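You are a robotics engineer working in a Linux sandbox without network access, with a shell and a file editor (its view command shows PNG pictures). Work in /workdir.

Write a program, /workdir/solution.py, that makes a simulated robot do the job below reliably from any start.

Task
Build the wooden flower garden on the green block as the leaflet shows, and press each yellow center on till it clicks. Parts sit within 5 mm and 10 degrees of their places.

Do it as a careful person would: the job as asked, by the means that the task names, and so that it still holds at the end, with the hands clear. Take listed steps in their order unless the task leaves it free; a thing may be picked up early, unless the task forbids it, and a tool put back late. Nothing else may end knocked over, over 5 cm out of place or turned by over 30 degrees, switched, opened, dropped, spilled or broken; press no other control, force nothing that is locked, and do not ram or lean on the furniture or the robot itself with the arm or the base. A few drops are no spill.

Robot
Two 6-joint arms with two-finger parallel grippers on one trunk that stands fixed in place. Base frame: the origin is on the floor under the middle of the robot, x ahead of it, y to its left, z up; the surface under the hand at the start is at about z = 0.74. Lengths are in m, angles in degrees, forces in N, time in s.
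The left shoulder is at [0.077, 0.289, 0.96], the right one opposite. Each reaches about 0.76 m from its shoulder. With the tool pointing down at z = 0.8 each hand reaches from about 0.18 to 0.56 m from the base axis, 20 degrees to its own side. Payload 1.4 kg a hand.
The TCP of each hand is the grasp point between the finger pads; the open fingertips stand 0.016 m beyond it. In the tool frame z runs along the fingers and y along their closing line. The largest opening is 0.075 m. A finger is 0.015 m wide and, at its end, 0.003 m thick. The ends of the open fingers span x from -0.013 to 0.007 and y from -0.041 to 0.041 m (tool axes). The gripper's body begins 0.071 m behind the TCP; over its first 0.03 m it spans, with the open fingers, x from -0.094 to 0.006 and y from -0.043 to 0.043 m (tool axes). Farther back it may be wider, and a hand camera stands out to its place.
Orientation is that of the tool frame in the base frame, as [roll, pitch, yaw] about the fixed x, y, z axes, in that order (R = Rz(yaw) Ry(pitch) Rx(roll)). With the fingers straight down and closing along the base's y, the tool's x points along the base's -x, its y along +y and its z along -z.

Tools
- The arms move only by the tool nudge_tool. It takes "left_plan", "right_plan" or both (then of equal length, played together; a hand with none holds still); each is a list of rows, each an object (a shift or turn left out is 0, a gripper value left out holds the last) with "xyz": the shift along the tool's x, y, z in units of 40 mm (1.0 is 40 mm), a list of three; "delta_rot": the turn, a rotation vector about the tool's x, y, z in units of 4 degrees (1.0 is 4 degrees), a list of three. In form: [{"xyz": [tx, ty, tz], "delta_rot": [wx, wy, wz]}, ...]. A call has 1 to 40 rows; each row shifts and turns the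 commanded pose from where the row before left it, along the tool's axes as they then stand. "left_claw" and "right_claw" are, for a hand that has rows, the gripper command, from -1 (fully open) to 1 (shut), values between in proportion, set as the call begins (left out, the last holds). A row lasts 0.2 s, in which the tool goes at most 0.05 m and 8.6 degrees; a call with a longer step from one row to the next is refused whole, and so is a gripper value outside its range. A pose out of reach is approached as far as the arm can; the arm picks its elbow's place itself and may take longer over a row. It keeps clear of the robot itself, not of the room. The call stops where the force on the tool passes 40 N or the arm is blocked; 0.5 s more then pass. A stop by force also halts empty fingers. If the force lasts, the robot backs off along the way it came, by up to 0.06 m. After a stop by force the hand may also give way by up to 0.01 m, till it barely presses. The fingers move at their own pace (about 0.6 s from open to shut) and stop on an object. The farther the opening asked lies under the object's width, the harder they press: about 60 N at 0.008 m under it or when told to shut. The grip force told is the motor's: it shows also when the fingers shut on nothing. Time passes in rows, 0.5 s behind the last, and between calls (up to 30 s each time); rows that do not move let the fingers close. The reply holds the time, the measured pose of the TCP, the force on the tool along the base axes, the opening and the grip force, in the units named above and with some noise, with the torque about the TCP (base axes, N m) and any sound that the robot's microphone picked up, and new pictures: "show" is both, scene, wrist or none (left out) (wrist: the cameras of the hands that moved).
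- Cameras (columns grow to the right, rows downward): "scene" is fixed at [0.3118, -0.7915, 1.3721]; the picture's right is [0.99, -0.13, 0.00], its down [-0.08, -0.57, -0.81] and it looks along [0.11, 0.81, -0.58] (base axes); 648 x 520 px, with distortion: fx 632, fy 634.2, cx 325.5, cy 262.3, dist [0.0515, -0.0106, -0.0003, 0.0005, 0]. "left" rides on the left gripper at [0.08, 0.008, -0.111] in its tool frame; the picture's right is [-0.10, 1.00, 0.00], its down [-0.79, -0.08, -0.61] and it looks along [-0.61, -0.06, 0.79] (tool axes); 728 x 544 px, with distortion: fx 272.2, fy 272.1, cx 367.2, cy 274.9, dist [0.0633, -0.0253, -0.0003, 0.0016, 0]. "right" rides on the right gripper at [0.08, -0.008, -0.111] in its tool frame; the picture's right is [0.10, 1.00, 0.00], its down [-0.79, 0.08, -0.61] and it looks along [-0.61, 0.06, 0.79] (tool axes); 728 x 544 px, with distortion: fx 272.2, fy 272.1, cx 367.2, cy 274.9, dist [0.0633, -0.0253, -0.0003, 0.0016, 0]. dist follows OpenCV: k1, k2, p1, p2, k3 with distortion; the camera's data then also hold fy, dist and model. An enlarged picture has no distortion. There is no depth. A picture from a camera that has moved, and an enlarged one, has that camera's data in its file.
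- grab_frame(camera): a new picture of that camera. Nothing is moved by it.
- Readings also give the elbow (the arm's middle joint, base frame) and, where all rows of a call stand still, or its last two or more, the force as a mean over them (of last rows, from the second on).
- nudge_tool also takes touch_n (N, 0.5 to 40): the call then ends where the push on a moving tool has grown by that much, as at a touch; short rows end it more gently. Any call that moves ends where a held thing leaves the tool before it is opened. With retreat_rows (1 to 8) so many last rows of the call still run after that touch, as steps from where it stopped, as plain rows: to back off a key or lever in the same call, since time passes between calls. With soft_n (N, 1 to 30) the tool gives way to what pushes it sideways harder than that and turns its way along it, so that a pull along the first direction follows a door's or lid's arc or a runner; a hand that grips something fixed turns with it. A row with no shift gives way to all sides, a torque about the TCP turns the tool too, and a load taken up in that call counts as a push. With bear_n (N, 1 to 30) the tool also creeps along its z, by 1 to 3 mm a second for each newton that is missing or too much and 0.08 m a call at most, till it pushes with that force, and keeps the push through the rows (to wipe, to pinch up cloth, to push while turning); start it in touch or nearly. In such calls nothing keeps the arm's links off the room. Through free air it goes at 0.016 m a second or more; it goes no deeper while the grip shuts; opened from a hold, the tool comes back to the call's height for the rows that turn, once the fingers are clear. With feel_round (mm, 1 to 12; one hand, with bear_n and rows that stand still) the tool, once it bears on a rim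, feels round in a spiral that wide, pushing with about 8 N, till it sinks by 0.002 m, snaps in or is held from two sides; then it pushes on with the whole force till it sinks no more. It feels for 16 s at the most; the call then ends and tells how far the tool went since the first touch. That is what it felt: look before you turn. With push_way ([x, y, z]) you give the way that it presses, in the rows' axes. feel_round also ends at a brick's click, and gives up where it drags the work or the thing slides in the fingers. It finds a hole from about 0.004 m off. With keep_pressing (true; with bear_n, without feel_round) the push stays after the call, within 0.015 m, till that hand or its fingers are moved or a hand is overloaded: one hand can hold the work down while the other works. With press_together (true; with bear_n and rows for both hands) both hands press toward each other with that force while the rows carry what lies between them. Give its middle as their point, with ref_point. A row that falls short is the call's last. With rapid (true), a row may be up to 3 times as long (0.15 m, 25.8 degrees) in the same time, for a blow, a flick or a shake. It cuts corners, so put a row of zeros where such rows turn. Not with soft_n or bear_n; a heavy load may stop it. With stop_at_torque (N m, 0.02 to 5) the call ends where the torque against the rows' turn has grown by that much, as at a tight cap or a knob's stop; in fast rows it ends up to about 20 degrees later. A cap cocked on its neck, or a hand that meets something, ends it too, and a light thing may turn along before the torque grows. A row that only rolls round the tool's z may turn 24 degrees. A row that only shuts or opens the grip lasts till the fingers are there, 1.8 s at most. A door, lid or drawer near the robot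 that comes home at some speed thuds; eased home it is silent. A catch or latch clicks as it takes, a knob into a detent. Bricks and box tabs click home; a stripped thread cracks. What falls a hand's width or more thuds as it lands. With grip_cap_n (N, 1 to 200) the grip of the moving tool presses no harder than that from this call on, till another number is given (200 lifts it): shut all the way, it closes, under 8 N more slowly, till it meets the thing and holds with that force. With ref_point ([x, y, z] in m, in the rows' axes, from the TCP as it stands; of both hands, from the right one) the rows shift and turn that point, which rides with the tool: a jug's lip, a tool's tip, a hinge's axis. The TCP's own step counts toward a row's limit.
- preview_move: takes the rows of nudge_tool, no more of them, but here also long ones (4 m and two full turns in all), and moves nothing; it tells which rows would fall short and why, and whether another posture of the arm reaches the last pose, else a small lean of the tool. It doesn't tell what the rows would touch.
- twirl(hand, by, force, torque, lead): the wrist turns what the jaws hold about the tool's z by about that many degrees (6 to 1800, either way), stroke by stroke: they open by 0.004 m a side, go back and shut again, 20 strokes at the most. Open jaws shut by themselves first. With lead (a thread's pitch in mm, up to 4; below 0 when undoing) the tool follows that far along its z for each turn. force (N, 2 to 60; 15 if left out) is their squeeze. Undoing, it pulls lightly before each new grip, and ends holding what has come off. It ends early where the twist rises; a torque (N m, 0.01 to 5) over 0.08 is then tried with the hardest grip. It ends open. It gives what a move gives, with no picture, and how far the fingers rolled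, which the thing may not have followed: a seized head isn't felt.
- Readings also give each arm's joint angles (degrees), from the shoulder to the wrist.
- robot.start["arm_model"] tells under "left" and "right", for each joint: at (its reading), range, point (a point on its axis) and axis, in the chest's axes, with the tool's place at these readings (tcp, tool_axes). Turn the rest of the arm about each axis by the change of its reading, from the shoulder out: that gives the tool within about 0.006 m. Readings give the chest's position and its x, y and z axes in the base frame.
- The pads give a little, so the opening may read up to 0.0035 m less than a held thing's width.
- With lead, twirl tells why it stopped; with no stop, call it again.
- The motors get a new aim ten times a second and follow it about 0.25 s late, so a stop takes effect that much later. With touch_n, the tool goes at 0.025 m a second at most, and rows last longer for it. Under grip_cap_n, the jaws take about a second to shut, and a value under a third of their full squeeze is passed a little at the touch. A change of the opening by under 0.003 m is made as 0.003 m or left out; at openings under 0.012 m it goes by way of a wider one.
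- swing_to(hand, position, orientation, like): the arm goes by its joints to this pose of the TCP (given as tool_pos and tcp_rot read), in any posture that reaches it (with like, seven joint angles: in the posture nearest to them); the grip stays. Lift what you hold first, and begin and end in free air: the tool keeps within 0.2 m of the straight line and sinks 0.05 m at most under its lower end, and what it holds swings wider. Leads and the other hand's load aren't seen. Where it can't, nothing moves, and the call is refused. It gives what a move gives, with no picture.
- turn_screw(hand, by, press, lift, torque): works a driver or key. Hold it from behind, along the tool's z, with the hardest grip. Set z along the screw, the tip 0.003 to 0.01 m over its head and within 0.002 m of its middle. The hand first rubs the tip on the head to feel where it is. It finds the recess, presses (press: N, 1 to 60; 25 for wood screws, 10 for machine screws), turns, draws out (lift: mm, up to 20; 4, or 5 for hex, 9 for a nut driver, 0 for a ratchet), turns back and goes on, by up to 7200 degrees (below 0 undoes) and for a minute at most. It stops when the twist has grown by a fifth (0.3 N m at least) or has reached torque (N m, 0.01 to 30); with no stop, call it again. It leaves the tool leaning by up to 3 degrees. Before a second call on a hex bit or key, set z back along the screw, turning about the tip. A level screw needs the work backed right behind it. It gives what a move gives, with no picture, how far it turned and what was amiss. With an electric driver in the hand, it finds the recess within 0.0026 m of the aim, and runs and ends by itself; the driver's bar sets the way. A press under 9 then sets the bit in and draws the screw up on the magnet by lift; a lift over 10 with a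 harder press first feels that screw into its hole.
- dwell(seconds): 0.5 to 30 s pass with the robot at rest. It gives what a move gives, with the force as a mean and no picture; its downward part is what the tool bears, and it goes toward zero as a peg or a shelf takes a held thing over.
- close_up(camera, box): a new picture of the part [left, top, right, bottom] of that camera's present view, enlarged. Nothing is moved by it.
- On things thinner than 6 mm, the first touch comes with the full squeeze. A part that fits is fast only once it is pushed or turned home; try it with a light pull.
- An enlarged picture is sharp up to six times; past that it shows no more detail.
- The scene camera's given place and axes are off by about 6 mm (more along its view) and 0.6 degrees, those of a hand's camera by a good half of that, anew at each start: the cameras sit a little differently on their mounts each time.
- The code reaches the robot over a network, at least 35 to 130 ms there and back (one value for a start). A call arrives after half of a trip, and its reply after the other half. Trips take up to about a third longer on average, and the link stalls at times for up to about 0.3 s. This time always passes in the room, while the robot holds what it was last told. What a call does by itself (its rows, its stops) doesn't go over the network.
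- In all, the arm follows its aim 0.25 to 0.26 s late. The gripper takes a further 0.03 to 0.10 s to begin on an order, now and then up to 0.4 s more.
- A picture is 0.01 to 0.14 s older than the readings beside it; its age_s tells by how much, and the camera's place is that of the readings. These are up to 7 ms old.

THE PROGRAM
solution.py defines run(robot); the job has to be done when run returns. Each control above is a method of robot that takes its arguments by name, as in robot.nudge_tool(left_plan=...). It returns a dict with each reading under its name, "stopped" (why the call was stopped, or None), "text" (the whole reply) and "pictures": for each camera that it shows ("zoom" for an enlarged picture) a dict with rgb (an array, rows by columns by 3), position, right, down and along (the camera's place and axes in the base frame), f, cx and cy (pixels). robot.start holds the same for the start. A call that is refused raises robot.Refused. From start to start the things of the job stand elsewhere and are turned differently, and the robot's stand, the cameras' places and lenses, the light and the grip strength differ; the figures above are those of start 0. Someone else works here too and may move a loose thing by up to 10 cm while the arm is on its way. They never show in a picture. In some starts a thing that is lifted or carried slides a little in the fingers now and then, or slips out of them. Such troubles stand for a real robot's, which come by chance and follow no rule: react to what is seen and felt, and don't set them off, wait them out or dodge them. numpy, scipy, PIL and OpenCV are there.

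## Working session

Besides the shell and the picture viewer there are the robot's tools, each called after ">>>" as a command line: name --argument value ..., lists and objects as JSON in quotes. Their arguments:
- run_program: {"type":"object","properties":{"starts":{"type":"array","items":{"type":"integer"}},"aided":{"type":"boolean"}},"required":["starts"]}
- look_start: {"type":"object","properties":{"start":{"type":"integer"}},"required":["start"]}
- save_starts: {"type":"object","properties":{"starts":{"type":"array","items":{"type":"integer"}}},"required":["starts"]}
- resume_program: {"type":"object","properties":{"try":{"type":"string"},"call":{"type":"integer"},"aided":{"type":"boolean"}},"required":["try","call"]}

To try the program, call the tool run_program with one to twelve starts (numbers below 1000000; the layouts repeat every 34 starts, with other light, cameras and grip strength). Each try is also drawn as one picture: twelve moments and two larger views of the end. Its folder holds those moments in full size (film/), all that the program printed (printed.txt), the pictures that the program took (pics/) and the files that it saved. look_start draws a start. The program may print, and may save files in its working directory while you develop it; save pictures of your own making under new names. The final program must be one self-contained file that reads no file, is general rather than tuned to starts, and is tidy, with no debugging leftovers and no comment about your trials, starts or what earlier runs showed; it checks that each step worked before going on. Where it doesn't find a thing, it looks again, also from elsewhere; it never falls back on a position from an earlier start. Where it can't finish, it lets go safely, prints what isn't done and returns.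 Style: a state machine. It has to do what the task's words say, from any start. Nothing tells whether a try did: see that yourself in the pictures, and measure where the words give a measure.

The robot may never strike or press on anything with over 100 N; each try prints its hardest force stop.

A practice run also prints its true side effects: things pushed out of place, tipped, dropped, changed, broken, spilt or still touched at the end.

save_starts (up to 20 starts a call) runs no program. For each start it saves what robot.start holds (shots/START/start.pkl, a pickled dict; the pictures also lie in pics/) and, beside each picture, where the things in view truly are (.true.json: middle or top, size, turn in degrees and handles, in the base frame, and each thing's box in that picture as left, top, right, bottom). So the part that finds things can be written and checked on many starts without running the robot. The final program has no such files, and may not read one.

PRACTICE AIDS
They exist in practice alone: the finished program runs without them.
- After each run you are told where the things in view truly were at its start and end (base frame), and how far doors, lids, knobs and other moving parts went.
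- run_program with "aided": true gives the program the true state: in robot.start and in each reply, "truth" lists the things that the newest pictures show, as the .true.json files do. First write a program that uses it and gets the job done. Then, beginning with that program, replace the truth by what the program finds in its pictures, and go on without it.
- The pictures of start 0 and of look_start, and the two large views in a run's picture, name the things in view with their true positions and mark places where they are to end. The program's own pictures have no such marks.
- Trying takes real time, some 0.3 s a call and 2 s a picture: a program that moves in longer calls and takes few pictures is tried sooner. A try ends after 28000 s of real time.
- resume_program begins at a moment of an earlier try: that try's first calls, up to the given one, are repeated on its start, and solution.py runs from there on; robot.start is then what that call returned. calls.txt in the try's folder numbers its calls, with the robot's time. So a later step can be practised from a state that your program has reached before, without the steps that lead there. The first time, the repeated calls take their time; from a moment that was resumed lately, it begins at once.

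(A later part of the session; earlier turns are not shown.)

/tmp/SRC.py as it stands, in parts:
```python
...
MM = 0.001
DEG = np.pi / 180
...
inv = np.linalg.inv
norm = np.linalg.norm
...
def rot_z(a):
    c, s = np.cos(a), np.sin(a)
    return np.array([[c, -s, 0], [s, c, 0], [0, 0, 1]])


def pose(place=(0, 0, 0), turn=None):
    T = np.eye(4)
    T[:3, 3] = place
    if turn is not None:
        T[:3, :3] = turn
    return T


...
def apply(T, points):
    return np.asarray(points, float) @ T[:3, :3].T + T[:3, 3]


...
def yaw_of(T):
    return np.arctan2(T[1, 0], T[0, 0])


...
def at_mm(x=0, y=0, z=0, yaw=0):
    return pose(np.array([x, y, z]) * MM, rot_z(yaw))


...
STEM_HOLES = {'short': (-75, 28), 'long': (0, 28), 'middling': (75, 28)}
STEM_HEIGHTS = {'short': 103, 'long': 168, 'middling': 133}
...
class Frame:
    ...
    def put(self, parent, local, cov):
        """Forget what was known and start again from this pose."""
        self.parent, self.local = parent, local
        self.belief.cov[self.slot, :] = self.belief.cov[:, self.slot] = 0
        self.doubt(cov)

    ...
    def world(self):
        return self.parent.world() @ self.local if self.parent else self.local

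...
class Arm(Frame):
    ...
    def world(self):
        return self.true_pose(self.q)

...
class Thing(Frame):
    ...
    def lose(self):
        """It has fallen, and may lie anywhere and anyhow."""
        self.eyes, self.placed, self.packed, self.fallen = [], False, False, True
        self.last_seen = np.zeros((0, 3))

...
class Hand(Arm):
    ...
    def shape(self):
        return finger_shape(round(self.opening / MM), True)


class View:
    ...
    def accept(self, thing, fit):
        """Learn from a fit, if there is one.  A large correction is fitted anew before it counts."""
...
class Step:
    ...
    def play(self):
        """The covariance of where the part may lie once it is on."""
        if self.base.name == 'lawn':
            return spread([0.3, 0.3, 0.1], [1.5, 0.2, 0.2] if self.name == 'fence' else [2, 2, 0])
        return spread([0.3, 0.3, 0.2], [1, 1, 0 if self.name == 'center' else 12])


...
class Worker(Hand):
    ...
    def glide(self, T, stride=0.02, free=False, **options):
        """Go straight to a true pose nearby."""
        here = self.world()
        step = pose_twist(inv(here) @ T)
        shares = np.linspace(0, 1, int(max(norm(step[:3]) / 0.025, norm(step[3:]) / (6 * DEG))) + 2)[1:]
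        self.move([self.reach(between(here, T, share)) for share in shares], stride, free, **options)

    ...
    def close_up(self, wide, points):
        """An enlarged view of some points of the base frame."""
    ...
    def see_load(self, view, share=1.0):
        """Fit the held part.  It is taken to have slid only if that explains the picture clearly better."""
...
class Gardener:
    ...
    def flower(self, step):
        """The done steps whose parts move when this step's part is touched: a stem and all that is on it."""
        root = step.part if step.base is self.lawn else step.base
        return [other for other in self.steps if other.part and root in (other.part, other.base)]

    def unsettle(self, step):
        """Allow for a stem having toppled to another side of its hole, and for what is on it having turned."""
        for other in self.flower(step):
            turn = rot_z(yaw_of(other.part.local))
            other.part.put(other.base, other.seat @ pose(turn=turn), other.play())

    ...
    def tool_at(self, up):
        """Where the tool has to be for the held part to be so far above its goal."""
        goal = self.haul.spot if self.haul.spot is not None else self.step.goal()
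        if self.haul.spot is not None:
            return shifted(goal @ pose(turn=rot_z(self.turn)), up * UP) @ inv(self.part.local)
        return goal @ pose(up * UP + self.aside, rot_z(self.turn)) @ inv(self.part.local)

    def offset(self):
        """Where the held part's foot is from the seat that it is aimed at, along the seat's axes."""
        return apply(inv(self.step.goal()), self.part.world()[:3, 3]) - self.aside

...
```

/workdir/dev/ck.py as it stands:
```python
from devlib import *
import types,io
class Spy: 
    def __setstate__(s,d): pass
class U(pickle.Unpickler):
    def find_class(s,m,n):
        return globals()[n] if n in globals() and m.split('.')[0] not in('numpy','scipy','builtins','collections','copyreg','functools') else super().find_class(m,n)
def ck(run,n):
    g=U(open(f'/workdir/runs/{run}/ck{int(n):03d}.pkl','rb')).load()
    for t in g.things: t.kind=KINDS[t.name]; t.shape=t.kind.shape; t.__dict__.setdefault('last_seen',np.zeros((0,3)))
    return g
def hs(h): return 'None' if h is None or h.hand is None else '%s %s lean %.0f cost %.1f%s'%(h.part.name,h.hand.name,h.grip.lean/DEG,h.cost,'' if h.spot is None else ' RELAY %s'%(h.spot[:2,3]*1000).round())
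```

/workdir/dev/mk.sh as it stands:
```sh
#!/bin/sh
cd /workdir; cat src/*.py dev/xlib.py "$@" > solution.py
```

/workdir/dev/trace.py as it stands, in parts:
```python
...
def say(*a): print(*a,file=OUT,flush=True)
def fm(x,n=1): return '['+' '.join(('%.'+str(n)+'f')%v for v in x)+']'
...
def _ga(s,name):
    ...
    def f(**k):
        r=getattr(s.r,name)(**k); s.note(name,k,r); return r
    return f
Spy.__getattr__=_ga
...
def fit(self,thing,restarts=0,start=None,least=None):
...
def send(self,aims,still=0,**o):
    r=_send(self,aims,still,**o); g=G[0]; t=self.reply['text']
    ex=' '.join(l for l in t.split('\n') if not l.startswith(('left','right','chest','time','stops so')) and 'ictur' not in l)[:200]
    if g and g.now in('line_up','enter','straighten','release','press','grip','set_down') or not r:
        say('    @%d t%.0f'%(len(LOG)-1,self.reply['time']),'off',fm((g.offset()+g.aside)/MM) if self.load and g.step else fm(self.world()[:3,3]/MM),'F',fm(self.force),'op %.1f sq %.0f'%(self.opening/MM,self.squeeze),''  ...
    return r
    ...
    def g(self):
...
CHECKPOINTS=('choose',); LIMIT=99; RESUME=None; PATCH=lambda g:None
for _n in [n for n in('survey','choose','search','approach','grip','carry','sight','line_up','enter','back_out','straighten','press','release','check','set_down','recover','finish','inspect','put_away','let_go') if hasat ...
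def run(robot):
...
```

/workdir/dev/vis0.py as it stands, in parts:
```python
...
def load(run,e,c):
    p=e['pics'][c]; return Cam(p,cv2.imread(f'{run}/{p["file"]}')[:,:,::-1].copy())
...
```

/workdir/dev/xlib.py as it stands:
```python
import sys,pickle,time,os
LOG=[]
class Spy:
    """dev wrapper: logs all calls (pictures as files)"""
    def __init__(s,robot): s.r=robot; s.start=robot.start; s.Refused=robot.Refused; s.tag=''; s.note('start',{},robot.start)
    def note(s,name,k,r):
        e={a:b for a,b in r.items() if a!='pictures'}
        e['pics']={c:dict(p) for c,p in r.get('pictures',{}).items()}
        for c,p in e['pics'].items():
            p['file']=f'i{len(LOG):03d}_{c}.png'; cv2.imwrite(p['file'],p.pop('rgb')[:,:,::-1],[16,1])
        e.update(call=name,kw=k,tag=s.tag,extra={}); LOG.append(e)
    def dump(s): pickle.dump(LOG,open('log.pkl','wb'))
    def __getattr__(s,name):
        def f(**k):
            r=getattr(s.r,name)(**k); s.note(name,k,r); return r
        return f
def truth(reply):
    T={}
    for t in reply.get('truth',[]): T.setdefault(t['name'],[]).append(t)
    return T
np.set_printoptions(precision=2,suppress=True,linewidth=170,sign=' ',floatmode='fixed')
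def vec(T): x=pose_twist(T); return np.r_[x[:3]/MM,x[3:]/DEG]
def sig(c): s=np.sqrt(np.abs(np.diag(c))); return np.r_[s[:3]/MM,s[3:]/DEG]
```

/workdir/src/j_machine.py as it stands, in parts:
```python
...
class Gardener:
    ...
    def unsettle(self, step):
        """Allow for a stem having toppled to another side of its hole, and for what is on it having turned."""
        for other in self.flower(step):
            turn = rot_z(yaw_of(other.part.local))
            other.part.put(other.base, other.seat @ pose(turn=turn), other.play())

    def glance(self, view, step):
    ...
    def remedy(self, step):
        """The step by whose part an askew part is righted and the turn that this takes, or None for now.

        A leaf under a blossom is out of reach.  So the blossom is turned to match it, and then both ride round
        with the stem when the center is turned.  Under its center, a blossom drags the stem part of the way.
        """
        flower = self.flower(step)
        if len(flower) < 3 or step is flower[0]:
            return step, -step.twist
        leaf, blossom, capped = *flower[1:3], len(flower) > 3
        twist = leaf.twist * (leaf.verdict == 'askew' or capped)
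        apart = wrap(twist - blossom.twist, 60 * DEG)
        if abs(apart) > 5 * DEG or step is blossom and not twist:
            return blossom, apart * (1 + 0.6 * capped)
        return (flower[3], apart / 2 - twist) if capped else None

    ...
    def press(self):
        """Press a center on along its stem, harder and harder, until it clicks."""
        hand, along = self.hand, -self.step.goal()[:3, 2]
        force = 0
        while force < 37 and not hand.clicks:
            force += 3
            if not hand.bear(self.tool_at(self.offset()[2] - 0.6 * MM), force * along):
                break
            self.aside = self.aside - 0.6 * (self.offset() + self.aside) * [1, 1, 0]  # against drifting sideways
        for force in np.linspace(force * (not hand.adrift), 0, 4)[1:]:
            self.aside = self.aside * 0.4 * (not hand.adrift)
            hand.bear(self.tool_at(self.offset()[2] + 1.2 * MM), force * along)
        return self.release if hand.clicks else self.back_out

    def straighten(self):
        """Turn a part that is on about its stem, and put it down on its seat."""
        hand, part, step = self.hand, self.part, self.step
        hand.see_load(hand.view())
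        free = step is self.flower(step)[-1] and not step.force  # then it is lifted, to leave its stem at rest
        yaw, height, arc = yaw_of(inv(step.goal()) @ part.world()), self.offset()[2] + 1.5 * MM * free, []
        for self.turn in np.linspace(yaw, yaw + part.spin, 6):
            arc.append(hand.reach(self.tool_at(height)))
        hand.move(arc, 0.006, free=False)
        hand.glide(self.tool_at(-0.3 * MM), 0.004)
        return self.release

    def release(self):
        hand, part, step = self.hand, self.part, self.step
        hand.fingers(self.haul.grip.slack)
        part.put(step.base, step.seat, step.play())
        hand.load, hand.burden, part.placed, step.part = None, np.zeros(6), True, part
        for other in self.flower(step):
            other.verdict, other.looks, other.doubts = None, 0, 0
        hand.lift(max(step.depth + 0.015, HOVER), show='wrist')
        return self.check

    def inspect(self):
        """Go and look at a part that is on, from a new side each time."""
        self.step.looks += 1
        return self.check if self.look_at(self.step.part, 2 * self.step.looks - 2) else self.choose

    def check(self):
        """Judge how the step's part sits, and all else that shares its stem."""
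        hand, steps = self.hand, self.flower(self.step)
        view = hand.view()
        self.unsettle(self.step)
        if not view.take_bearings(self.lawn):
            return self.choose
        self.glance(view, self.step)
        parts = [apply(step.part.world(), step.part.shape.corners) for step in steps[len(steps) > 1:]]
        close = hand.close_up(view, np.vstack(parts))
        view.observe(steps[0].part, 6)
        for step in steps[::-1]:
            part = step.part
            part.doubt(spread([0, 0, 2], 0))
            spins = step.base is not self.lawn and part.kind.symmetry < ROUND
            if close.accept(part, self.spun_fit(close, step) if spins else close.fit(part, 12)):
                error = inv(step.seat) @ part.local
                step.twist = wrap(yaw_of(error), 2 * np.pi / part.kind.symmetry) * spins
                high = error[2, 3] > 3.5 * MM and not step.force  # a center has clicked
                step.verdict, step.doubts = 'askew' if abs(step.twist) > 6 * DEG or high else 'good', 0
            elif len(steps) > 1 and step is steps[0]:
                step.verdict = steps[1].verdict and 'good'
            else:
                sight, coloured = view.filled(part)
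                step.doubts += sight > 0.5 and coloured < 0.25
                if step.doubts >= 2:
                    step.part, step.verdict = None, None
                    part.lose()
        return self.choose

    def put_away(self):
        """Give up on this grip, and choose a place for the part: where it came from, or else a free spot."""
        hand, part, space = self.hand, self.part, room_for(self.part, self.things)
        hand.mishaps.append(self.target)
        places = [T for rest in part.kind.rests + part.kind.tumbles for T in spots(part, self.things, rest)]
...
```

```bash
cd /workdir; export OMP_NUM_THREADS=1; cat > dev/lean2.py <<'E'
# timeline: true lean (top offset, mm, lawn frame) of a stem against the belief at the checkpoints
from ck import *
import re
run,size=sys.argv[1:3]; L=pickle.load(open(f'/workdir/runs/{run}/log.pkl','rb'))
st={}
for l in open(f'/workdir/runs/{run}/trace.txt'):
    m=re.match(r'([A-Z_]+) @(\d+) t\d+ ?(\S*) ?(\S*)',l)
    if m: st[int(m[2])+1]=m[1].lower()+(' '+m[3] if m[1]=='APPROACH' else '')
H=STEM_HEIGHTS[size]; x0=STEM_HOLES[size][0]; lawn=None; cur=''; part=''; out=[]; prev=None
cks={int(f[-7:-4]) for f in glob.glob(f'/workdir/runs/{run}/ck*.pkl')}
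for n,e in enumerate(L):
    cur=st.get(n,cur)
    if cur.startswith('approach'): part=cur[9:]
    T=e.get('truth') or []
    lawn=next((t for t in T if t['name']=='lawn block'),lawn)
    s=next((t for t in T if t['name']==size+' stem'),None)
    if not(lawn and s) or abs(s['centre'][2]-.748-H/2000)>.002: continue
    p=rot_z(-lawn['yaw']*DEG)[:2,:2]@(np.array(s['centre'][:2])-lawn['centre'][:2])*1000-[x0,28]
    if norm(p)>9: continue
    b=''
    if n in cks:
        t=[t for t in ck(run,n).things if t.name==size+' stem'][0]
        if t.placed: b=' BELIEF top %s'%(apply(t.local,[0,0,H*MM])[:2]/MM-[x0,28]).round(1)
    key=(s['tilt'],)
    if key!=prev or b: print(n,cur.split()[0],part,'tilt',s['tilt'],'mid',p.round(1),b)
    prev=key
E
for a in "033_start33 long" "029_start23 middling" "027_start16 long"; do echo "== $a"; python3 dev/lean2.py $a | tail -22 | cut -c1-110; done
```

```text
== 033_start33 long
320 set_down leaf tilt 0 mid [ 0.00  0.00]  BELIEF top [-0.90  0.60]
345 check leaf tilt 0 mid [ 0.00  0.00]  BELIEF top [-0.10  0.60]
373 check pink tilt 0 mid [ 0.00  0.00]  BELIEF top [-0.20  0.60]
396 check red tilt 0 mid [ 0.00  0.00]  BELIEF top [-0.20  0.60]
421 check purple tilt 0 mid [ 0.00  0.00]  BELIEF top [ 0.40 -0.00]
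451 check center tilt 0 mid [ 0.00  0.00]  BELIEF top [ 0.50 -0.00]
480 check center tilt 0 mid [ 0.00  0.00]  BELIEF top [ 0.50 -0.10]
500 press center tilt 1 mid [-1.00  0.00] 
502 press center tilt 2 mid [-2.00  2.00] 
506 press center tilt 1 mid [-1.00  0.00] 
507 release center tilt 2 mid [-1.00  2.00] 
509 check center tilt 2 mid [-1.00  2.00]  BELIEF top [-3.40  5.30]
522 check purple tilt 2 mid [-1.00  2.00]  BELIEF top [-2.10  6.30]
531 straighten purple tilt 3 mid [-2.00  3.00] 
535 check purple tilt 3 mid [-2.00  2.00]  BELIEF top [-4.40  6.30]
547 check center tilt 3 mid [-2.00  2.00]  BELIEF top [-4.20  6.10]
549 check center tilt 3 mid [-2.00  2.00]  BELIEF top [-4.00  6.70]
551 check center tilt 3 mid [-2.00  2.00]  BELIEF top [-4.00  6.70]
554 check center tilt 3 mid [-2.00  2.00]  BELIEF top [-4.00  6.70]
556 check center tilt 3 mid [-2.00  2.00]  BELIEF top [-4.00  6.70]
558 check center tilt 3 mid [-2.00  2.00]  BELIEF top [-4.00  6.70]
560 check center tilt 3 mid [-2.00  2.00]  BELIEF top [-4.00  6.70]
== 029_start23 middling
328 enter red tilt 1 mid [ 0.60  1.00] 
329 back_out red tilt 0 mid [-0.40 -0.10] 
362 check red tilt 0 mid [-0.40 -0.10]  BELIEF top [-0.70  0.50]
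393 check purple tilt 0 mid [-0.40 -0.10]  BELIEF top [-0.70  0.50]
426 check center tilt 0 mid [-0.40 -0.10]  BELIEF top [-0.70  0.50]
444 enter center tilt 1 mid [-0.50  1.90] 
445 back_out center tilt 0 mid [ 0.60 -0.00] 
453 enter center tilt 1 mid [ 0.60  1.00] 
455 press center tilt 0 mid [ 0.60 -0.00] 
457 press center tilt 1 mid [-0.40  0.90] 
458 press center tilt 2 mid [-0.50  1.90] 
459 press center tilt 4 mid [ 0.40  4.00] 
460 press center tilt 3 mid [ 0.50  3.00] 
461 press center tilt 2 mid [-0.50  1.90] 
466 check center tilt 2 mid [-0.50  1.90]  BELIEF top [-0.90  3.50]
487 enter center tilt 3 mid [-1.50  1.90] 
498 check center tilt 3 mid [-1.50  2.90]  BELIEF top [-0.90  3.50]
500 check center tilt 3 mid [-1.50  2.90]  BELIEF top [-0.90  3.50]
502 check center tilt 3 mid [-1.50  2.90]  BELIEF top [-4.00  5.90]
504 check center tilt 3 mid [-1.50  2.90]  BELIEF top [-4.00  5.90]
506 check center tilt 3 mid [-1.50  2.90]  BELIEF top [-4.00  5.90]
508 check center tilt 3 mid [-1.50  2.90]  BELIEF top [-4.00  5.90]
== 027_start16 long
131 check middling tilt 0 mid [ 0.90  0.00]  BELIEF top [-1.10  0.40]
185 check short tilt 0 mid [ 0.90  0.00]  BELIEF top [-1.10  0.40]
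214 check leaf tilt 0 mid [ 0.90  0.00]  BELIEF top [-1.10  0.40]
245 check leaf tilt 0 mid [ 0.90  0.00]  BELIEF top [-1.10  0.50]
262 set_down leaf tilt 0 mid [ 0.90  0.00]  BELIEF top [-1.10  0.40]
294 check leaf tilt 0 mid [ 0.90  0.00]  BELIEF top [ 0.40  0.50]
334 check pink tilt 0 mid [ 0.90  0.00]  BELIEF top [ 0.50  0.50]
360 check red tilt 0 mid [ 0.90  0.00]  BELIEF top [ 0.50  0.50]
386 check purple tilt 0 mid [ 0.90  0.00]  BELIEF top [-1.00  0.40]
418 check center tilt 0 mid [ 0.90  0.00]  BELIEF top [-1.10  0.40]
450 check center tilt 0 mid [ 0.90  0.00]  BELIEF top [-1.10  0.40]
471 set_down center tilt 0 mid [ 0.90  0.00]  BELIEF top [-1.10  0.40]
495 enter center tilt 1 mid [-1.00  1.10] 
509 enter center tilt 2 mid [-1.00  1.10] 
512 press center tilt 1 mid [-1.00  1.10] 
518 release center tilt 2 mid [-1.60 -1.60] 
520 check center tilt 2 mid [-1.60 -1.60]  BELIEF top [-3.40 -3.50]
522 check center tilt 2 mid [-1.60 -1.60]  BELIEF top [-4.00 -3.20]
524 check center tilt 2 mid [-1.60 -1.60]  BELIEF top [-4.00 -3.20]
526 check center tilt 2 mid [-1.60 -1.60]  BELIEF top [-3.90 -3.20]
528 check center tilt 2 mid [-1.60 -1.60]  BELIEF top [-4.00 -3.20]
530 check center tilt 2 mid [-1.60 -1.60]  BELIEF top [-3.90 -3.20]
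```

```bash
cd /workdir; export OMP_NUM_THREADS=1; python3 - <<'E'
from dev.ed import *
sub(J,'''        for other in self.flower(step):
            turn = rot_z(yaw_of(other.part.local))
            other.part.put(other.base, other.seat @ pose(turn=turn), other.play())
''','''        for other in self.flower(step):
            if other.part is not self.hand.load:
                other.part.put(other.base, other.seat @ at_mm(yaw=yaw_of(other.part.local)), other.play())
''')
sub(J,"        if len(flower) < 3 or step is flower[0]:\n","        if len(flower) < 3 or step is flower[0] or step.force:\n")
sub(J,"        return self.release if hand.clicks else self.back_out\n","        return self.plumb if hand.clicks else self.back_out\n")
sub(J,'''        hand.glide(self.tool_at(-0.3 * MM), 0.004)
        return self.release

    def release(self):
        hand, part, step = self.hand, self.part, self.step
''','''        hand.glide(self.tool_at(-0.3 * MM), 0.004)
        return self.plumb

    def plumb(self):
        """Bring the part straight over its stem's hole, for a flower that is let go at a lean stays so."""
        hand, part = self.hand, self.part
        part.placed, self.aside = True, np.zeros(3)
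        view = hand.view()
        view.accept(self.lawn, view.fit(self.lawn, 2, least=0.5))
        hand.see_load(hand.close_up(view, apply(part.world(), part.shape.corners)))
        self.unsettle(self.step)
        height = self.offset()[2]
        for allowed in np.array([1.0, 1.2, 1.5, 2.0]) * MM:
            if norm(self.offset()[:2]) > allowed:
                hand.glide(self.tool_at(height), 0.004)
        return self.release

    def release(self):
        """Open the fingers and rise.  The flower, and in the end the whole garden, is to be checked anew."""
        hand, part, step = self.hand, self.part, self.step
''')
sub(J,'''        hand.load, hand.burden, part.placed, step.part = None, np.zeros(6), True, part
''','''        hand.load, hand.burden, part.placed, step.part, self.inspected = None, np.zeros(6), True, part, False
''')
sub(J,'''                    step.part, step.verdict = None, None
                    part.lose()
        return self.choose
''','''                    step.part, step.verdict = None, None
                    part.lose()
        top = steps[-1]
        if top.force and top.verdict:
            lean = inv(self.lawn.world() @ steps[0].seat) @ top.part.world()
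            top.verdict = 'askew' if norm(lean[:2, 3]) > 3 * MM else 'good'
        return self.choose
''')
sub(J,'''        """Judge how the step's part sits, and all else that shares its stem."""''','''        """Judge how the step's part sits and all else that shares its stem, and whether a finished flower leans."""''')
T='/workdir/dev/trace.py'
sub(T,"'straighten','press','release'","'straighten','plumb','press','release'")
sub(T,"'straighten','release','press'","'straighten','plumb','release','press'")
sub(T,"        return r\n    g.__name__","        if name=='check' and len(self.flower(self.step))==4: f_=self.flower(self.step); say('    =lean',fm((inv(self.lawn.world()@f_[0].seat)@f_[-1].part.world())[:2,3]/MM))\n        if name=='plumb': say('    =plumb',fm(self.offset()/MM))\n        return r\n    g.__name__")
E
awk 'length>120' src/*.py; cat > dev/opt.py <<'E'
LIMIT=99
RESUME='/workdir/runs/033_start33/ck560.pkl'
def PATCH(g): g.inspected=False
E
ls runs/033_start33/ck560.pkl; tail -3 runs/033_start33/calls.txt | cut -c1-150; sh dev/mk.sh dev/trace.py dev/opt.py; cat dev/sm.py | head -50
```

```text
runs/033_start33/ck560.pkl
559 1104.1 s nudge_tool
560 1104.8 s close_up
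561 1110.8 s nudge_tool
# compact view of a trace: python3 dev/sm.py RUN [from_call to_call]
import sys,re
run=sys.argv[1]; lo,hi=(int(sys.argv[2]),int(sys.argv[3])) if len(sys.argv)>2 else (0,99999)
out=''; now=''; at=0; seen=set()
for l in open(f'/workdir/runs/{run}/trace.txt'):
    w=l.split()
    if not l.startswith(' '):
        now=w[0]; at=int(w[1][1:])
        if not lo<=at<=hi: continue
        if now=='APPROACH': out+='\n'+' '.join(w[1:2]+w[3:]).replace(' lean ',' ').replace(' cost ',' c').replace(' x-0','').replace('right','R').replace('left','L')+':'
        elif now in('RECOVER','SEARCH','SET_DOWN','PUT_AWAY','LET_GO','STRAIGHTEN','FINISH'): out+=' <'+' '.join(w[:2]+w[3:]+w[2:3]*(now=='FINISH'))+'>'
        elif now=='SIGHT': out+=' S'+w[1]
        elif now=='BACK_OUT': out+='X'
        elif now=='INSPECT': out+=' I'+w[1]
        continue
    if not lo<=at<=hi: continue
    if 'FAIL' in l and now in('APPROACH','SIGHT','LINE_UP','CHECK','SET_DOWN','GRIP') and not(now=='APPROACH' and 'lawn' in l) and (w[0],w[2]) not in seen:
        m=re.search(r'f(\d+) sup (\S+) n(\d+)',l); seen.add((w[0],w[2]))
        if int(m[1])>300 and now!='LINE_UP' or 'lawn' in l or now=='GRIP' or '-v' in sys.argv: out+=' !%s%s(%s)'%(w[2][:4],w[0],m[2][1:])
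    if w[0]=='=off': x=re.findall(r'-?\d+\.\d',l); out+=' (%s,%s t%.0f)'%(x[0],x[1],float(x[3]))
    if w[0]=='=chk': out+=' {'+' '.join(v.split(':')[1] for v in w[1:])+'}'
    if w[0][0]=='@' and now in('ENTER','PRESS'):
        x=[float(v) for v in re.search(r'off \[(.*?)\]',l)[1].split()]
        if now=='ENTER': out=re.sub(r'>-?\d+$','',out)+'>%.0f'%x[2]
        elif 'snap' in l or 'STOP' in l: out+=' %s%.0fN(%.0f,%.0f)'%('*' if 'snap' in l else 'STOP',float(re.search(r'F \[\S+ \S+ (\S+)\]',l)[1]),x[0],x[1])
    elif 'heard' in l: out+=' <'+w[0]+l[l.index('heard'):].strip()[5:20]+'>'
print(out)
```

>>> resume_program --try "033_start33" --call 560 --aided true

```text
start 33: the program ran to its end; ended at 1244 s after 45 calls; force stops 0; side effects: none; picture: runs/034_start33/film.png
truly, at the start (base frame, m): lawn block middle [0.314, -0.039, 0.753], turned -90.0 degrees; short stem middle [0.436, -0.309, 0.797], turned -174.0 degrees; leaf pair middle [0.412, 0.147, 0.744], turned 165.0 degrees; pink blossom middle [0.5, 0.28, 0.744], turned 96.0 degrees; long stem middle [0.485, -0.304, 0.83], turned -174.0 degrees; leaf pair middle [0.355, 0.22, 0.744], turned -110.0 degrees; purple blossom middle [0.548, 0.143, 0.744], turned -98.0 degrees; middling stem middle [0.386, -0.315, 0.812], turned -174.0 degrees; leaf pair middle [0.225, -0.197, 0.744], turned 175.0 degrees; red blossom middle [0.418, -0.024, 0.744], turned 162.0 degrees; picket fence middle [0.406, -0.268, 0.776], turned -174.0 degrees; wooden toadstool middle [0.338, -0.378, 0.766], turned 66.0 degrees; flower center middle [0.51, -0.011, 0.748], turned -3.0 degrees; flower center middle [0.443, 0.071, 0.748], turned 160.0 degrees; flower center middle [0.208, 0.024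, 0.748], turned 27.0 degrees; stem block middle [0.408, -0.29, 0.752], turned -174.0 degrees
truly, at the end (base frame, m): lawn block middle [0.314, -0.039, 0.753], turned -90.0 degrees; short stem middle [0.341, 0.036, 0.799], turned -147.0 degrees; leaf pair middle [0.342, -0.115, 0.825], turned 91.0 degrees; pink blossom middle [0.341, 0.036, 0.837], turned 31.0 degrees; long stem middle [0.342, -0.039, 0.832], turned -152.0 degrees; leaf pair middle [0.34, 0.036, 0.795], turned -89.0 degrees; purple blossom middle [0.341, -0.039, 0.902], turned -151.0 degrees; middling stem middle [0.342, -0.115, 0.814], turned 84.0 degrees; leaf pair middle [0.342, -0.039, 0.86], turned -87.0 degrees; red blossom middle [0.341, -0.115, 0.867], turned 151.0 degrees; picket fence middle [0.278, -0.004, 0.778], turned -90.0 degrees; wooden toadstool middle [0.283, -0.115, 0.774], turned 176.0 degrees; flower center middle [0.342, -0.115, 0.881], turned -29.0 degrees; flower center middle [0.341, 0.036, 0.851], turned -179.0 degrees; flower center middle [0.342, -0.039, 0.916], turned -36.0 degrees; worn pad middle [0.25, 0.395, 0.744], turned 180.0 degrees
```

```bash
cd /workdir; grep -v "^    #" runs/034_start33/trace.txt | grep -v -E "CHOOSE|^     #" | cut -c1-130 | head -70
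```

```text
INSPECT @0 t1104
CHECK @1 t1107
    =chk lonm:3/0 leaf:? purm:-2/0 cenr:!1/1
    =lean [-2.8 6.5]
INSPECT @2 t1107
CHECK @3 t1118
    =chk lonm:3/-0 leaf:1/-0 purm:-1/0 cenr:!1/1
    =lean [-3.4 6.4]
INSPECT @4 t1118
CHECK @5 t1125
    =chk midm:0/0 leaf:1/0 redm:1/1 cenr:0/1
    =lean [1.1 0.3]
INSPECT @6 t1125
CHECK @7 t1133
    =chk shom:0/-0 leaf:? pinm:0/0 cenr:0/1
    =lean [-0.0 -0.0]
INSPECT @8 t1133
CHECK @9 t1145
    =chk shom:0/-0 leaf:0/-1 pinm:1/0 cenr:0/1
    =lean [0.4 0.1]
INSPECT @10 t1145
CHECK @11 t1153
    =chk toal:0/-0
INSPECT @12 t1153
CHECK @13 t1159
    =chk fene:0/0
APPROACH @14 t1159 center right lean 35 x-6 cost 2.2
GRIP @17 t1171
    @18 t1174 off [351.7 -39.0 959.7] F [0.9 0.1 0.3] op 36.9 sq 0  
    @19 t1176 off [352.3 -38.9 928.5] F [0.1 1.0 1.0] op 36.9 sq 0  
    @20 t1177 off [351.9 -38.7 926.7] F [0.1 1.1 1.3] op 36.9 sq 0  
    @22 t1179 off [351.8 -38.9 926.3] F [0.7 0.4 1.2] op 17.5 sq 51  
STRAIGHTEN @22 t1179
    @24 t1180 off [-0.7 -0.1 0.8] F [1.1 0.7 0.9] op 17.5 sq 51  
    @25 t1182 off [-0.8 -0.2 0.8] F [1.5 0.0 1.2] op 17.5 sq 51  
PLUMB @25 t1182
    @28 t1186 off [-0.5 -0.6 0.4] F [0.0 0.2 0.2] op 17.5 sq 51  
    =plumb [-0.5 -0.6 0.4]
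RELEASE @28 t1186
    @29 t1188 off [-0.3 -0.4 0.5] F [0.6 1.5 0.4] op 27.7 sq 0  
    @30 t1190 off [344.7 -44.6 968.6] F [0.4 0.1 0.0] op 27.7 sq 0  
CHECK @30 t1190
    =chk lonm:0/0 leaf:3/0 purm:-2/0 cenr:0/1
    =lean [-0.1 0.1]
INSPECT @31 t1190
CHECK @32 t1197
    =chk lonm:0/-0 leaf:3/-0 purm:-2/-0 cenr:1/1
    =lean [0.0 0.5]
INSPECT @33 t1197
CHECK @34 t1203
    =chk midm:0/-0 leaf:1/-0 redm:1/0 cenr:1/1
    =lean [0.4 0.1]
INSPECT @35 t1203
CHECK @37 t1213
    =chk shom:0/-0 leaf:? pinm:0/0 cenr:0/1
    =lean [0.1 -0.2]
INSPECT @38 t1213
CHECK @39 t1225
    =chk shom:0/-0 leaf:0/-1 pinm:1/-0 cenr:0/1
    =lean [0.3 0.2]
INSPECT @40 t1225
CHECK @41 t1231
    =chk toal:0/-0
INSPECT @42 t1231
CHECK @43 t1237
    =chk fene:0/0
FINISH @44 t1237
```

```bash
cd /workdir; ls runs/034_start33/film runs/034_start33/pics | head -40; printf 'LIMIT=99\n' > dev/opt.py
```

```text
runs/034_start33/film:
00_0s.png
01_60s.png
02_103s.png
03_150s.png
04_214s.png
05_309s.png
06_386s.png
07_535s.png
08_738s.png
09_910s.png
10_1067s.png
11_1244s.png

runs/034_start33/pics:
614_zoom.json
614_zoom.png
615_left.json
615_left.png
616_zoom.json
616_zoom.png
617_left.json
617_left.png
618_zoom.json
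618_zoom.png
619_left.json
619_left.png
621_zoom.json
621_zoom.png
622_left.json
622_left.png
623_zoom.json
623_zoom.png
624_left.json
624_left.png
625_zoom.json
625_zoom.png
626_left.json
626_left.png
627_zoom.json
```

```bash
cd /workdir; cat > dev/judge.py <<'E'
# reads lines "START L x y yaw; k x y z yaw; ..." (mm, degrees; k: s stem, l leaf, p/u/r blossom, f, t, c) from a report
import sys,numpy as np
P={'s':[(-75,28,799.5),(0,28,832),(75,28,814.5)],'l':[(-75,28,795.5),(0,28,860.5),(75,28,825.5)],'p':[(-75,28,837.5)],'u':[(0,28,902.5)],'r':[(75,28,867.5)],
   'c':[(-75,28,851),(0,28,916),(75,28,881)],'f':[(-35,-35,778)],'t':[(76,-31,774.5)]}
for line in sys.stdin:
    if not line.strip(): continue
    head,*parts=[p.split() for p in line.split(';') if p.strip()]; x0,y0,a=map(float,head[2:]); c,s=np.cos(np.radians(a)),np.sin(np.radians(a)); got={}
    for k,*v in parts:
        v=list(map(float,v)); p=np.array([c*(v[0]-x0)+s*(v[1]-y0),-s*(v[0]-x0)+c*(v[1]-y0),v[2]])
        d,i=min((np.linalg.norm(p-q),i) for i,q in enumerate(P[k])); per={'l':180,'f':180,'p':60,'u':60,'r':60}.get(k)
        got[k+str(i)]=(d,abs((v[3]-a+per/2)%per-per/2) if per else 0)
    wd=max(got,key=lambda k:got[k][0]); wa=max(got,key=lambda k:got[k][1])
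    print(head[0],'places %d/14'%len(got),'worst %.1f mm (%s) %.0f deg (%s)'%(got[wd][0],wd,got[wa][1],wa),'OK' if len(got)==14 and got[wd][0]<=5 and got[wa][1]<=10 else 'FAIL')
E
python3 dev/judge.py <<'E'
033 L 314 -39 -90; s 341 36 799; l 342 -115 825 91; p 341 36 837 31; s 344 -37 832; l 340 36 795 -89; u 347 -35 902 -151; s 342 -115 814; l 345 -37 861 -88; r 341 -115 867 151; f 278 -4 778 -90; t 283 -115 774; c 342 -115 881; c 341 36 851; c 348 -35 916
034 L 314 -39 -90; s 341 36 799; l 342 -115 825 91; p 341 36 837 31; s 342 -39 832; l 340 36 795 -89; u 341 -39 902 -151; s 342 -115 814; l 342 -39 860 -87; r 341 -115 867 151; f 278 -4 778 -90; t 283 -115 774; c 342 -115 881; c 341 36 851; c 342 -39 916
E
sh dev/mk.sh dev/trace.py dev/opt.py; grep -c "def send2" solution.py; grep -n "^RESUME\|RESUME=" solution.py | cut -c1-100
```

```text
033 places 14/14 worst 7.2 mm (c1) 2 deg (l1) FAIL
034 places 14/14 worst 2.1 mm (l0) 3 deg (l1) OK
0
2248:CHECKPOINTS=('choose',); LIMIT=99; RESUME=None; PATCH=lambda g:None
```

>>> run_program --starts '[100,101,102,103,104,105]' --aided true

```text
start 100: the program ran to its end; ended at 807 s after 459 calls; force stops 0; side effects: none; picture: runs/035_start100/film.png
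truly, at the start (base frame, m): lawn block middle [0.345, -0.172, 0.753], turned -86.0 degrees; short stem middle [0.432, -0.416, 0.797], turned -176.0 degrees; leaf pair middle [0.367, 0.045, 0.744], turned 12.0 degrees; pink blossom middle [0.337, 0.185, 0.744], turned -179.0 degrees; long stem middle [0.482, -0.412, 0.83], turned -176.0 degrees; leaf pair middle [0.47, -0.077, 0.744], turned 110.0 degrees; purple blossom middle [0.214, -0.01, 0.744], turned 85.0 degrees; middling stem middle [0.382, -0.42, 0.812], turned -176.0 degrees; leaf pair middle [0.345, -0.504, 0.744], turned 29.0 degrees; red blossom middle [0.497, 0.066, 0.744], turned -21.0 degrees; picket fence middle [0.404, -0.374, 0.776], turned -176.0 degrees; wooden toadstool middle [0.265, -0.338, 0.766], turned 67.0 degrees; flower center middle [0.222, -0.286, 0.748], turned 95.0 degrees; flower center middle [0.348, 0.126, 0.748], turned 126.0 degrees; flower center middle [0.492, -0.207, 0.748], turned -134.0 degrees; stem block middle [0.406, -0.396, 0.752], turned -176.0 degrees
truly, at the end (base frame, m): lawn block middle [0.345, -0.172, 0.753], turned -86.0 degrees; short stem middle [0.367, -0.096, 0.799], turned -144.0 degrees; leaf pair middle [0.378, -0.245, 0.825], turned -86.0 degrees; pink blossom middle [0.368, -0.096, 0.837], turned 154.0 degrees; long stem middle [0.373, -0.17, 0.832], turned -146.0 degrees; leaf pair middle [0.373, -0.17, 0.86], turned 95.0 degrees; purple blossom middle [0.373, -0.17, 0.902], turned 154.0 degrees; middling stem middle [0.378, -0.245, 0.814], turned -161.0 degrees; leaf pair middle [0.367, -0.096, 0.795], turned 94.0 degrees; red blossom middle [0.379, -0.245, 0.867], turned 34.0 degrees; picket fence middle [0.307, -0.14, 0.778], turned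 -86.0 degrees; wooden toadstool middle [0.319, -0.25, 0.774], turned 86.0 degrees; flower center middle [0.373, -0.17, 0.916], turned 49.0 degrees; flower center middle [0.367, -0.096, 0.851], turned 139.0 degrees; flower center middle [0.378, -0.245, 0.881], turned 140.0 degrees; new pad middle [0.27, 0.34, 0.744], turned 180.0 degrees

start 101: the program ran to its end; ended at 860 s after 503 calls; force stops 0; side effects: none; picture: runs/035_start101/film.png
truly, at the start (base frame, m): lawn block middle [0.314, -0.039, 0.753], turned -90.0 degrees; short stem middle [0.436, -0.309, 0.797], turned -174.0 degrees; leaf pair middle [0.412, 0.147, 0.744], turned 165.0 degrees; pink blossom middle [0.5, 0.28, 0.744], turned 96.0 degrees; long stem middle [0.485, -0.304, 0.83], turned -174.0 degrees; leaf pair middle [0.355, 0.22, 0.744], turned -110.0 degrees; purple blossom middle [0.548, 0.143, 0.744], turned -98.0 degrees; middling stem middle [0.386, -0.315, 0.812], turned -174.0 degrees; leaf pair middle [0.225, -0.197, 0.744], turned 175.0 degrees; red blossom middle [0.418, -0.024, 0.744], turned 162.0 degrees; picket fence middle [0.406, -0.268, 0.776], turned -174.0 degrees; wooden toadstool middle [0.338, -0.378, 0.766], turned 66.0 degrees; flower center middle [0.51, -0.011, 0.748], turned -3.0 degrees; flower center middle [0.443, 0.071, 0.748], turned 160.0 degrees; flower center middle [0.208, 0.024, 0.748], turned 27.0 degrees; stem block middle [0.408, -0.29, 0.752], turned -174.0 degrees
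truly, at the end (base frame, m): lawn block middle [0.314, -0.039, 0.753], turned -90.0 degrees; short stem middle [0.341, 0.035, 0.799], turned -104.0 degrees; leaf pair middle [0.343, -0.114, 0.825], turned 91.0 degrees; pink blossom middle [0.342, 0.035, 0.837], turned 31.0 degrees; long stem middle [0.342, -0.039, 0.832], turned -131.0 degrees; leaf pair middle [0.341, 0.035, 0.795], turned -90.0 degrees; purple blossom middle [0.342, -0.039, 0.902], turned -149.0 degrees; middling stem middle [0.342, -0.114, 0.814], turned -146.0 degrees; leaf pair middle [0.342, -0.039, 0.86], turned 91.0 degrees; red blossom middle [0.343, -0.114, 0.867], turned 151.0 degrees; picket fence middle [0.278, -0.005, 0.778], turned -90.0 degrees; wooden toadstool middle [0.283, -0.116, 0.774], turned 176.0 degrees; flower center middle [0.343, -0.114, 0.881], turned -29.0 degrees; flower center middle [0.341, 0.035, 0.851], turned 126.0 degrees; flower center middle [0.342, -0.039, 0.916], turned -15.0 degrees; worn pad middle [0.25, 0.395, 0.744], turned 180.0 degrees

start 102: the program ran to its end; ended at 384 s after 73 calls; force stops 0; side effects: none; picture: runs/035_start102/film.png
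truly, at the start (base frame, m): lawn block middle [0.384, -0.113, 0.753], turned -87.0 degrees; short stem middle [0.4, -0.345, 0.797], turned -149.0 degrees; leaf pair middle [0.567, 0.13, 0.744], turned 92.0 degrees; pink blossom middle [0.516, 0.21, 0.744], turned -164.0 degrees; long stem middle [0.443, -0.319, 0.83], turned -149.0 degrees; leaf pair middle [0.378, 0.168, 0.744], turned 109.0 degrees; purple blossom middle [0.292, 0.086, 0.744], turned -86.0 degrees; middling stem middle [0.358, -0.371, 0.812], turned -149.0 degrees; leaf pair middle [0.558, -0.055, 0.744], turned 23.0 degrees; red blossom middle [0.527, -0.13, 0.744], turned 14.0 degrees; picket fence middle [0.356, -0.321, 0.776], turned -149.0 degrees; wooden toadstool middle [0.552, -0.23, 0.766], turned -2.0 degrees; flower center middle [0.268, -0.034, 0.748], turned 86.0 degrees; flower center middle [0.497, -0.029, 0.748], turned 60.0 degrees; flower center middle [0.324, 0.145, 0.748], turned 16.0 degrees; stem block middle [0.367, -0.34, 0.752], turned -149.0 degrees
truly, at the end (base frame, m): lawn block middle [0.384, -0.113, 0.753], turned -87.0 degrees; short stem middle [0.4, -0.345, 0.797], turned -149.0 degrees; leaf pair middle [0.567, 0.13, 0.744], turned 92.0 degrees; pink blossom middle [0.516, 0.21, 0.744], turned -164.0 degrees; long stem middle [0.443, -0.319, 0.83], turned -149.0 degrees; leaf pair middle [0.378, 0.168, 0.744], turned 109.0 degrees; purple blossom middle [0.292, 0.086, 0.744], turned -86.0 degrees; middling stem middle [0.358, -0.371, 0.812], turned -149.0 degrees; leaf pair middle [0.558, -0.055, 0.744], turned 23.0 degrees; red blossom middle [0.527, -0.13, 0.744], turned 14.0 degrees; picket fence middle [0.347, -0.08, 0.778], turned -87.0 degrees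; wooden toadstool middle [0.383, 0.058, 0.762], turned 158.0 degrees; flower center middle [0.268, -0.034, 0.748], turned 86.0 degrees; flower center middle [0.497, -0.029, 0.748], turned 60.0 degrees; flower center middle [0.324, 0.145, 0.748], turned 16.0 degrees; worn pad middle [0.3, 0.345, 0.744], turned 180.0 degrees
Not put on: toadstool, long stem, middling stem, short stem, leaf, leaf, leaf, pink blossom, red blossom, purple blossom, center, center, center

start 103: the program ran to its end; ended at 890 s after 513 calls; force stops 0; side effects: none; picture: runs/035_start103/film.png
truly, at the start (base frame, m): lawn block middle [0.247, -0.252, 0.753], turned -100.0 degrees; short stem middle [0.252, -0.463, 0.797], turned -177.0 degrees; leaf pair middle [0.247, 0.077, 0.744], turned 99.0 degrees; pink blossom middle [0.421, -0.214, 0.744], turned 60.0 degrees; long stem middle [0.302, -0.461, 0.83], turned -177.0 degrees; leaf pair middle [0.357, -0.045, 0.744], turned 151.0 degrees; purple blossom middle [0.325, 0.063, 0.744], turned 17.0 degrees; middling stem middle [0.202, -0.466, 0.812], turned -177.0 degrees; leaf pair middle [0.191, -0.544, 0.744], turned 122.0 degrees; red blossom middle [0.236, -0.066, 0.744], turned -81.0 degrees; picket fence middle [0.225, -0.421, 0.776], turned -177.0 degrees; wooden toadstool middle [0.365, -0.446, 0.766], turned 102.0 degrees; flower center middle [0.356, -0.215, 0.748], turned -159.0 degrees; flower center middle [0.29, 0.003, 0.748], turned -141.0 degrees; flower center middle [0.436, -0.301, 0.748], turned 150.0 degrees; stem block middle [0.226, -0.443, 0.752], turned -177.0 degrees
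truly, at the end (base frame, m): lawn block middle [0.247, -0.252, 0.753], turned -100.0 degrees; short stem middle [0.288, -0.183, 0.799], turned -99.0 degrees; leaf pair middle [0.261, -0.331, 0.825], turned 80.0 degrees; pink blossom middle [0.288, -0.183, 0.837], turned 20.0 degrees; long stem middle [0.275, -0.257, 0.832], turned -101.0 degrees; leaf pair middle [0.288, -0.183, 0.795], turned 80.0 degrees; purple blossom middle [0.275, -0.257, 0.902], turned -40.0 degrees; middling stem middle [0.261, -0.331, 0.814], turned 155.0 degrees; leaf pair middle [0.275, -0.257, 0.86], turned 80.0 degrees; red blossom middle [0.261, -0.331, 0.867], turned -160.0 degrees; picket fence middle [0.219, -0.211, 0.778], turned -100.0 degrees; wooden toadstool middle [0.203, -0.321, 0.774], turned -17.0 degrees; flower center middle [0.261, -0.331, 0.881], turned -100.0 degrees; flower center middle [0.288, -0.183, 0.851], turned -152.0 degrees; flower center middle [0.275, -0.257, 0.916], turned 95.0 degrees; stem block middle [0.225, -0.443, 0.752], turned -177.0 degrees

start 104: the program ran to its end; ended at 1179 s after 654 calls; force stops 0; side effects: none; picture: runs/035_start104/film.png
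truly, at the start (base frame, m): lawn block middle [0.339, -0.107, 0.753], turned 78.0 degrees; short stem middle [0.349, -0.348, 0.797], turned 167.0 degrees; leaf pair middle [0.272, 0.177, 0.744], turned -33.0 degrees; pink blossom middle [0.333, 0.095, 0.744], turned 175.0 degrees; long stem middle [0.398, -0.359, 0.83], turned 167.0 degrees; leaf pair middle [0.469, 0.035, 0.744], turned -5.0 degrees; purple blossom middle [0.508, 0.139, 0.744], turned -9.0 degrees; middling stem middle [0.3, -0.337, 0.812], turned 167.0 degrees; leaf pair middle [0.572, -0.25, 0.744], turned -111.0 degrees; red blossom middle [0.477, -0.125, 0.744], turned 140.0 degrees; picket fence middle [0.334, -0.3, 0.776], turned 167.0 degrees; wooden toadstool middle [0.475, -0.267, 0.766], turned -6.0 degrees; flower center middle [0.393, 0.047, 0.748], turned 43.0 degrees; flower center middle [0.272, 0.261, 0.748], turned -152.0 degrees; flower center middle [0.496, -0.029, 0.748], turned 4.0 degrees; stem block middle [0.329, -0.321, 0.752], turned 167.0 degrees
truly, at the end (base frame, m): lawn block middle [0.339, -0.107, 0.753], turned 78.0 degrees; short stem middle [0.296, -0.174, 0.799], turned -178.0 degrees; leaf pair middle [0.295, -0.174, 0.795], turned -102.0 degrees; pink blossom middle [0.295, -0.174, 0.837], turned 78.0 degrees; long stem middle [0.312, -0.101, 0.832], turned -136.0 degrees; leaf pair middle [0.327, -0.027, 0.825], turned 77.0 degrees; purple blossom middle [0.312, -0.101, 0.902], turned -98.0 degrees; middling stem middle [0.327, -0.027, 0.814], turned -129.0 degrees; leaf pair middle [0.312, -0.101, 0.86], turned -100.0 degrees; red blossom middle [0.327, -0.027, 0.867], turned 78.0 degrees; picket fence middle [0.366, -0.148, 0.778], turned -102.0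 degrees; wooden toadstool middle [0.385, -0.039, 0.774], turned 24.0 degrees; flower center middle [0.295, -0.174, 0.851], turned 43.0 degrees; flower center middle [0.312, -0.101, 0.916], turned -150.0 degrees; flower center middle [0.327, -0.027, 0.881], turned -41.0 degrees; new pad middle [0.27, 0.44, 0.744], turned 180.0 degrees

start 105: the program ran to its end; ended at 794 s after 462 calls; force stops 0; side effects: none; picture: runs/035_start105/film.png
truly, at the start (base frame, m): lawn block middle [0.312, -0.093, 0.753], turned -98.0 degrees; short stem middle [0.312, -0.33, 0.797], turned -158.0 degrees; leaf pair middle [0.512, -0.047, 0.744], turned -93.0 degrees; pink blossom middle [0.228, 0.137, 0.744], turned -73.0 degrees; long stem middle [0.358, -0.311, 0.83], turned -158.0 degrees; leaf pair middle [0.488, 0.241, 0.744], turned -80.0 degrees; purple blossom middle [0.488, 0.085, 0.744], turned -69.0 degrees; middling stem middle [0.266, -0.352, 0.813], turned -158.0 degrees; leaf pair middle [0.436, -0.278, 0.744], turned -178.0 degrees; red blossom middle [0.54, -0.153, 0.744], turned 0.0 degrees; picket fence middle [0.272, -0.298, 0.776], turned -158.0 degrees; wooden toadstool middle [0.467, -0.368, 0.766], turned -122.0 degrees; flower center middle [0.348, 0.121, 0.748], turned 106.0 degrees; flower center middle [0.456, -0.034, 0.748], turned -92.0 degrees; flower center middle [0.435, -0.199, 0.748], turned -65.0 degrees; stem block middle [0.281, -0.318, 0.752], turned -158.0 degrees
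truly, at the end (base frame, m): lawn block middle [0.312, -0.093, 0.753], turned -98.0 degrees; short stem middle [0.35, -0.022, 0.799], turned -111.0 degrees; leaf pair middle [0.33, -0.171, 0.825], turned -98.0 degrees; pink blossom middle [0.351, -0.022, 0.837], turned 22.0 degrees; long stem middle [0.34, -0.097, 0.832], turned -114.0 degrees; leaf pair middle [0.35, -0.023, 0.795], turned -98.0 degrees; purple blossom middle [0.341, -0.097, 0.902], turned -98.0 degrees; middling stem middle [0.33, -0.171, 0.814], turned -113.0 degrees; leaf pair middle [0.34, -0.097, 0.86], turned -98.0 degrees; red blossom middle [0.33, -0.171, 0.867], turned -38.0 degrees; picket fence middle [0.283, -0.053, 0.778], turned -98.0 degrees; wooden toadstool middle [0.271, -0.164, 0.774], turned -153.0 degrees; flower center middle [0.35, -0.022, 0.851], turned 128.0 degrees; flower center middle [0.33, -0.171, 0.881], turned -129.0 degrees; flower center middle [0.34, -0.097, 0.916], turned -119.0 degrees; stem block middle [0.281, -0.319, 0.752], turned -158.0 degrees
```

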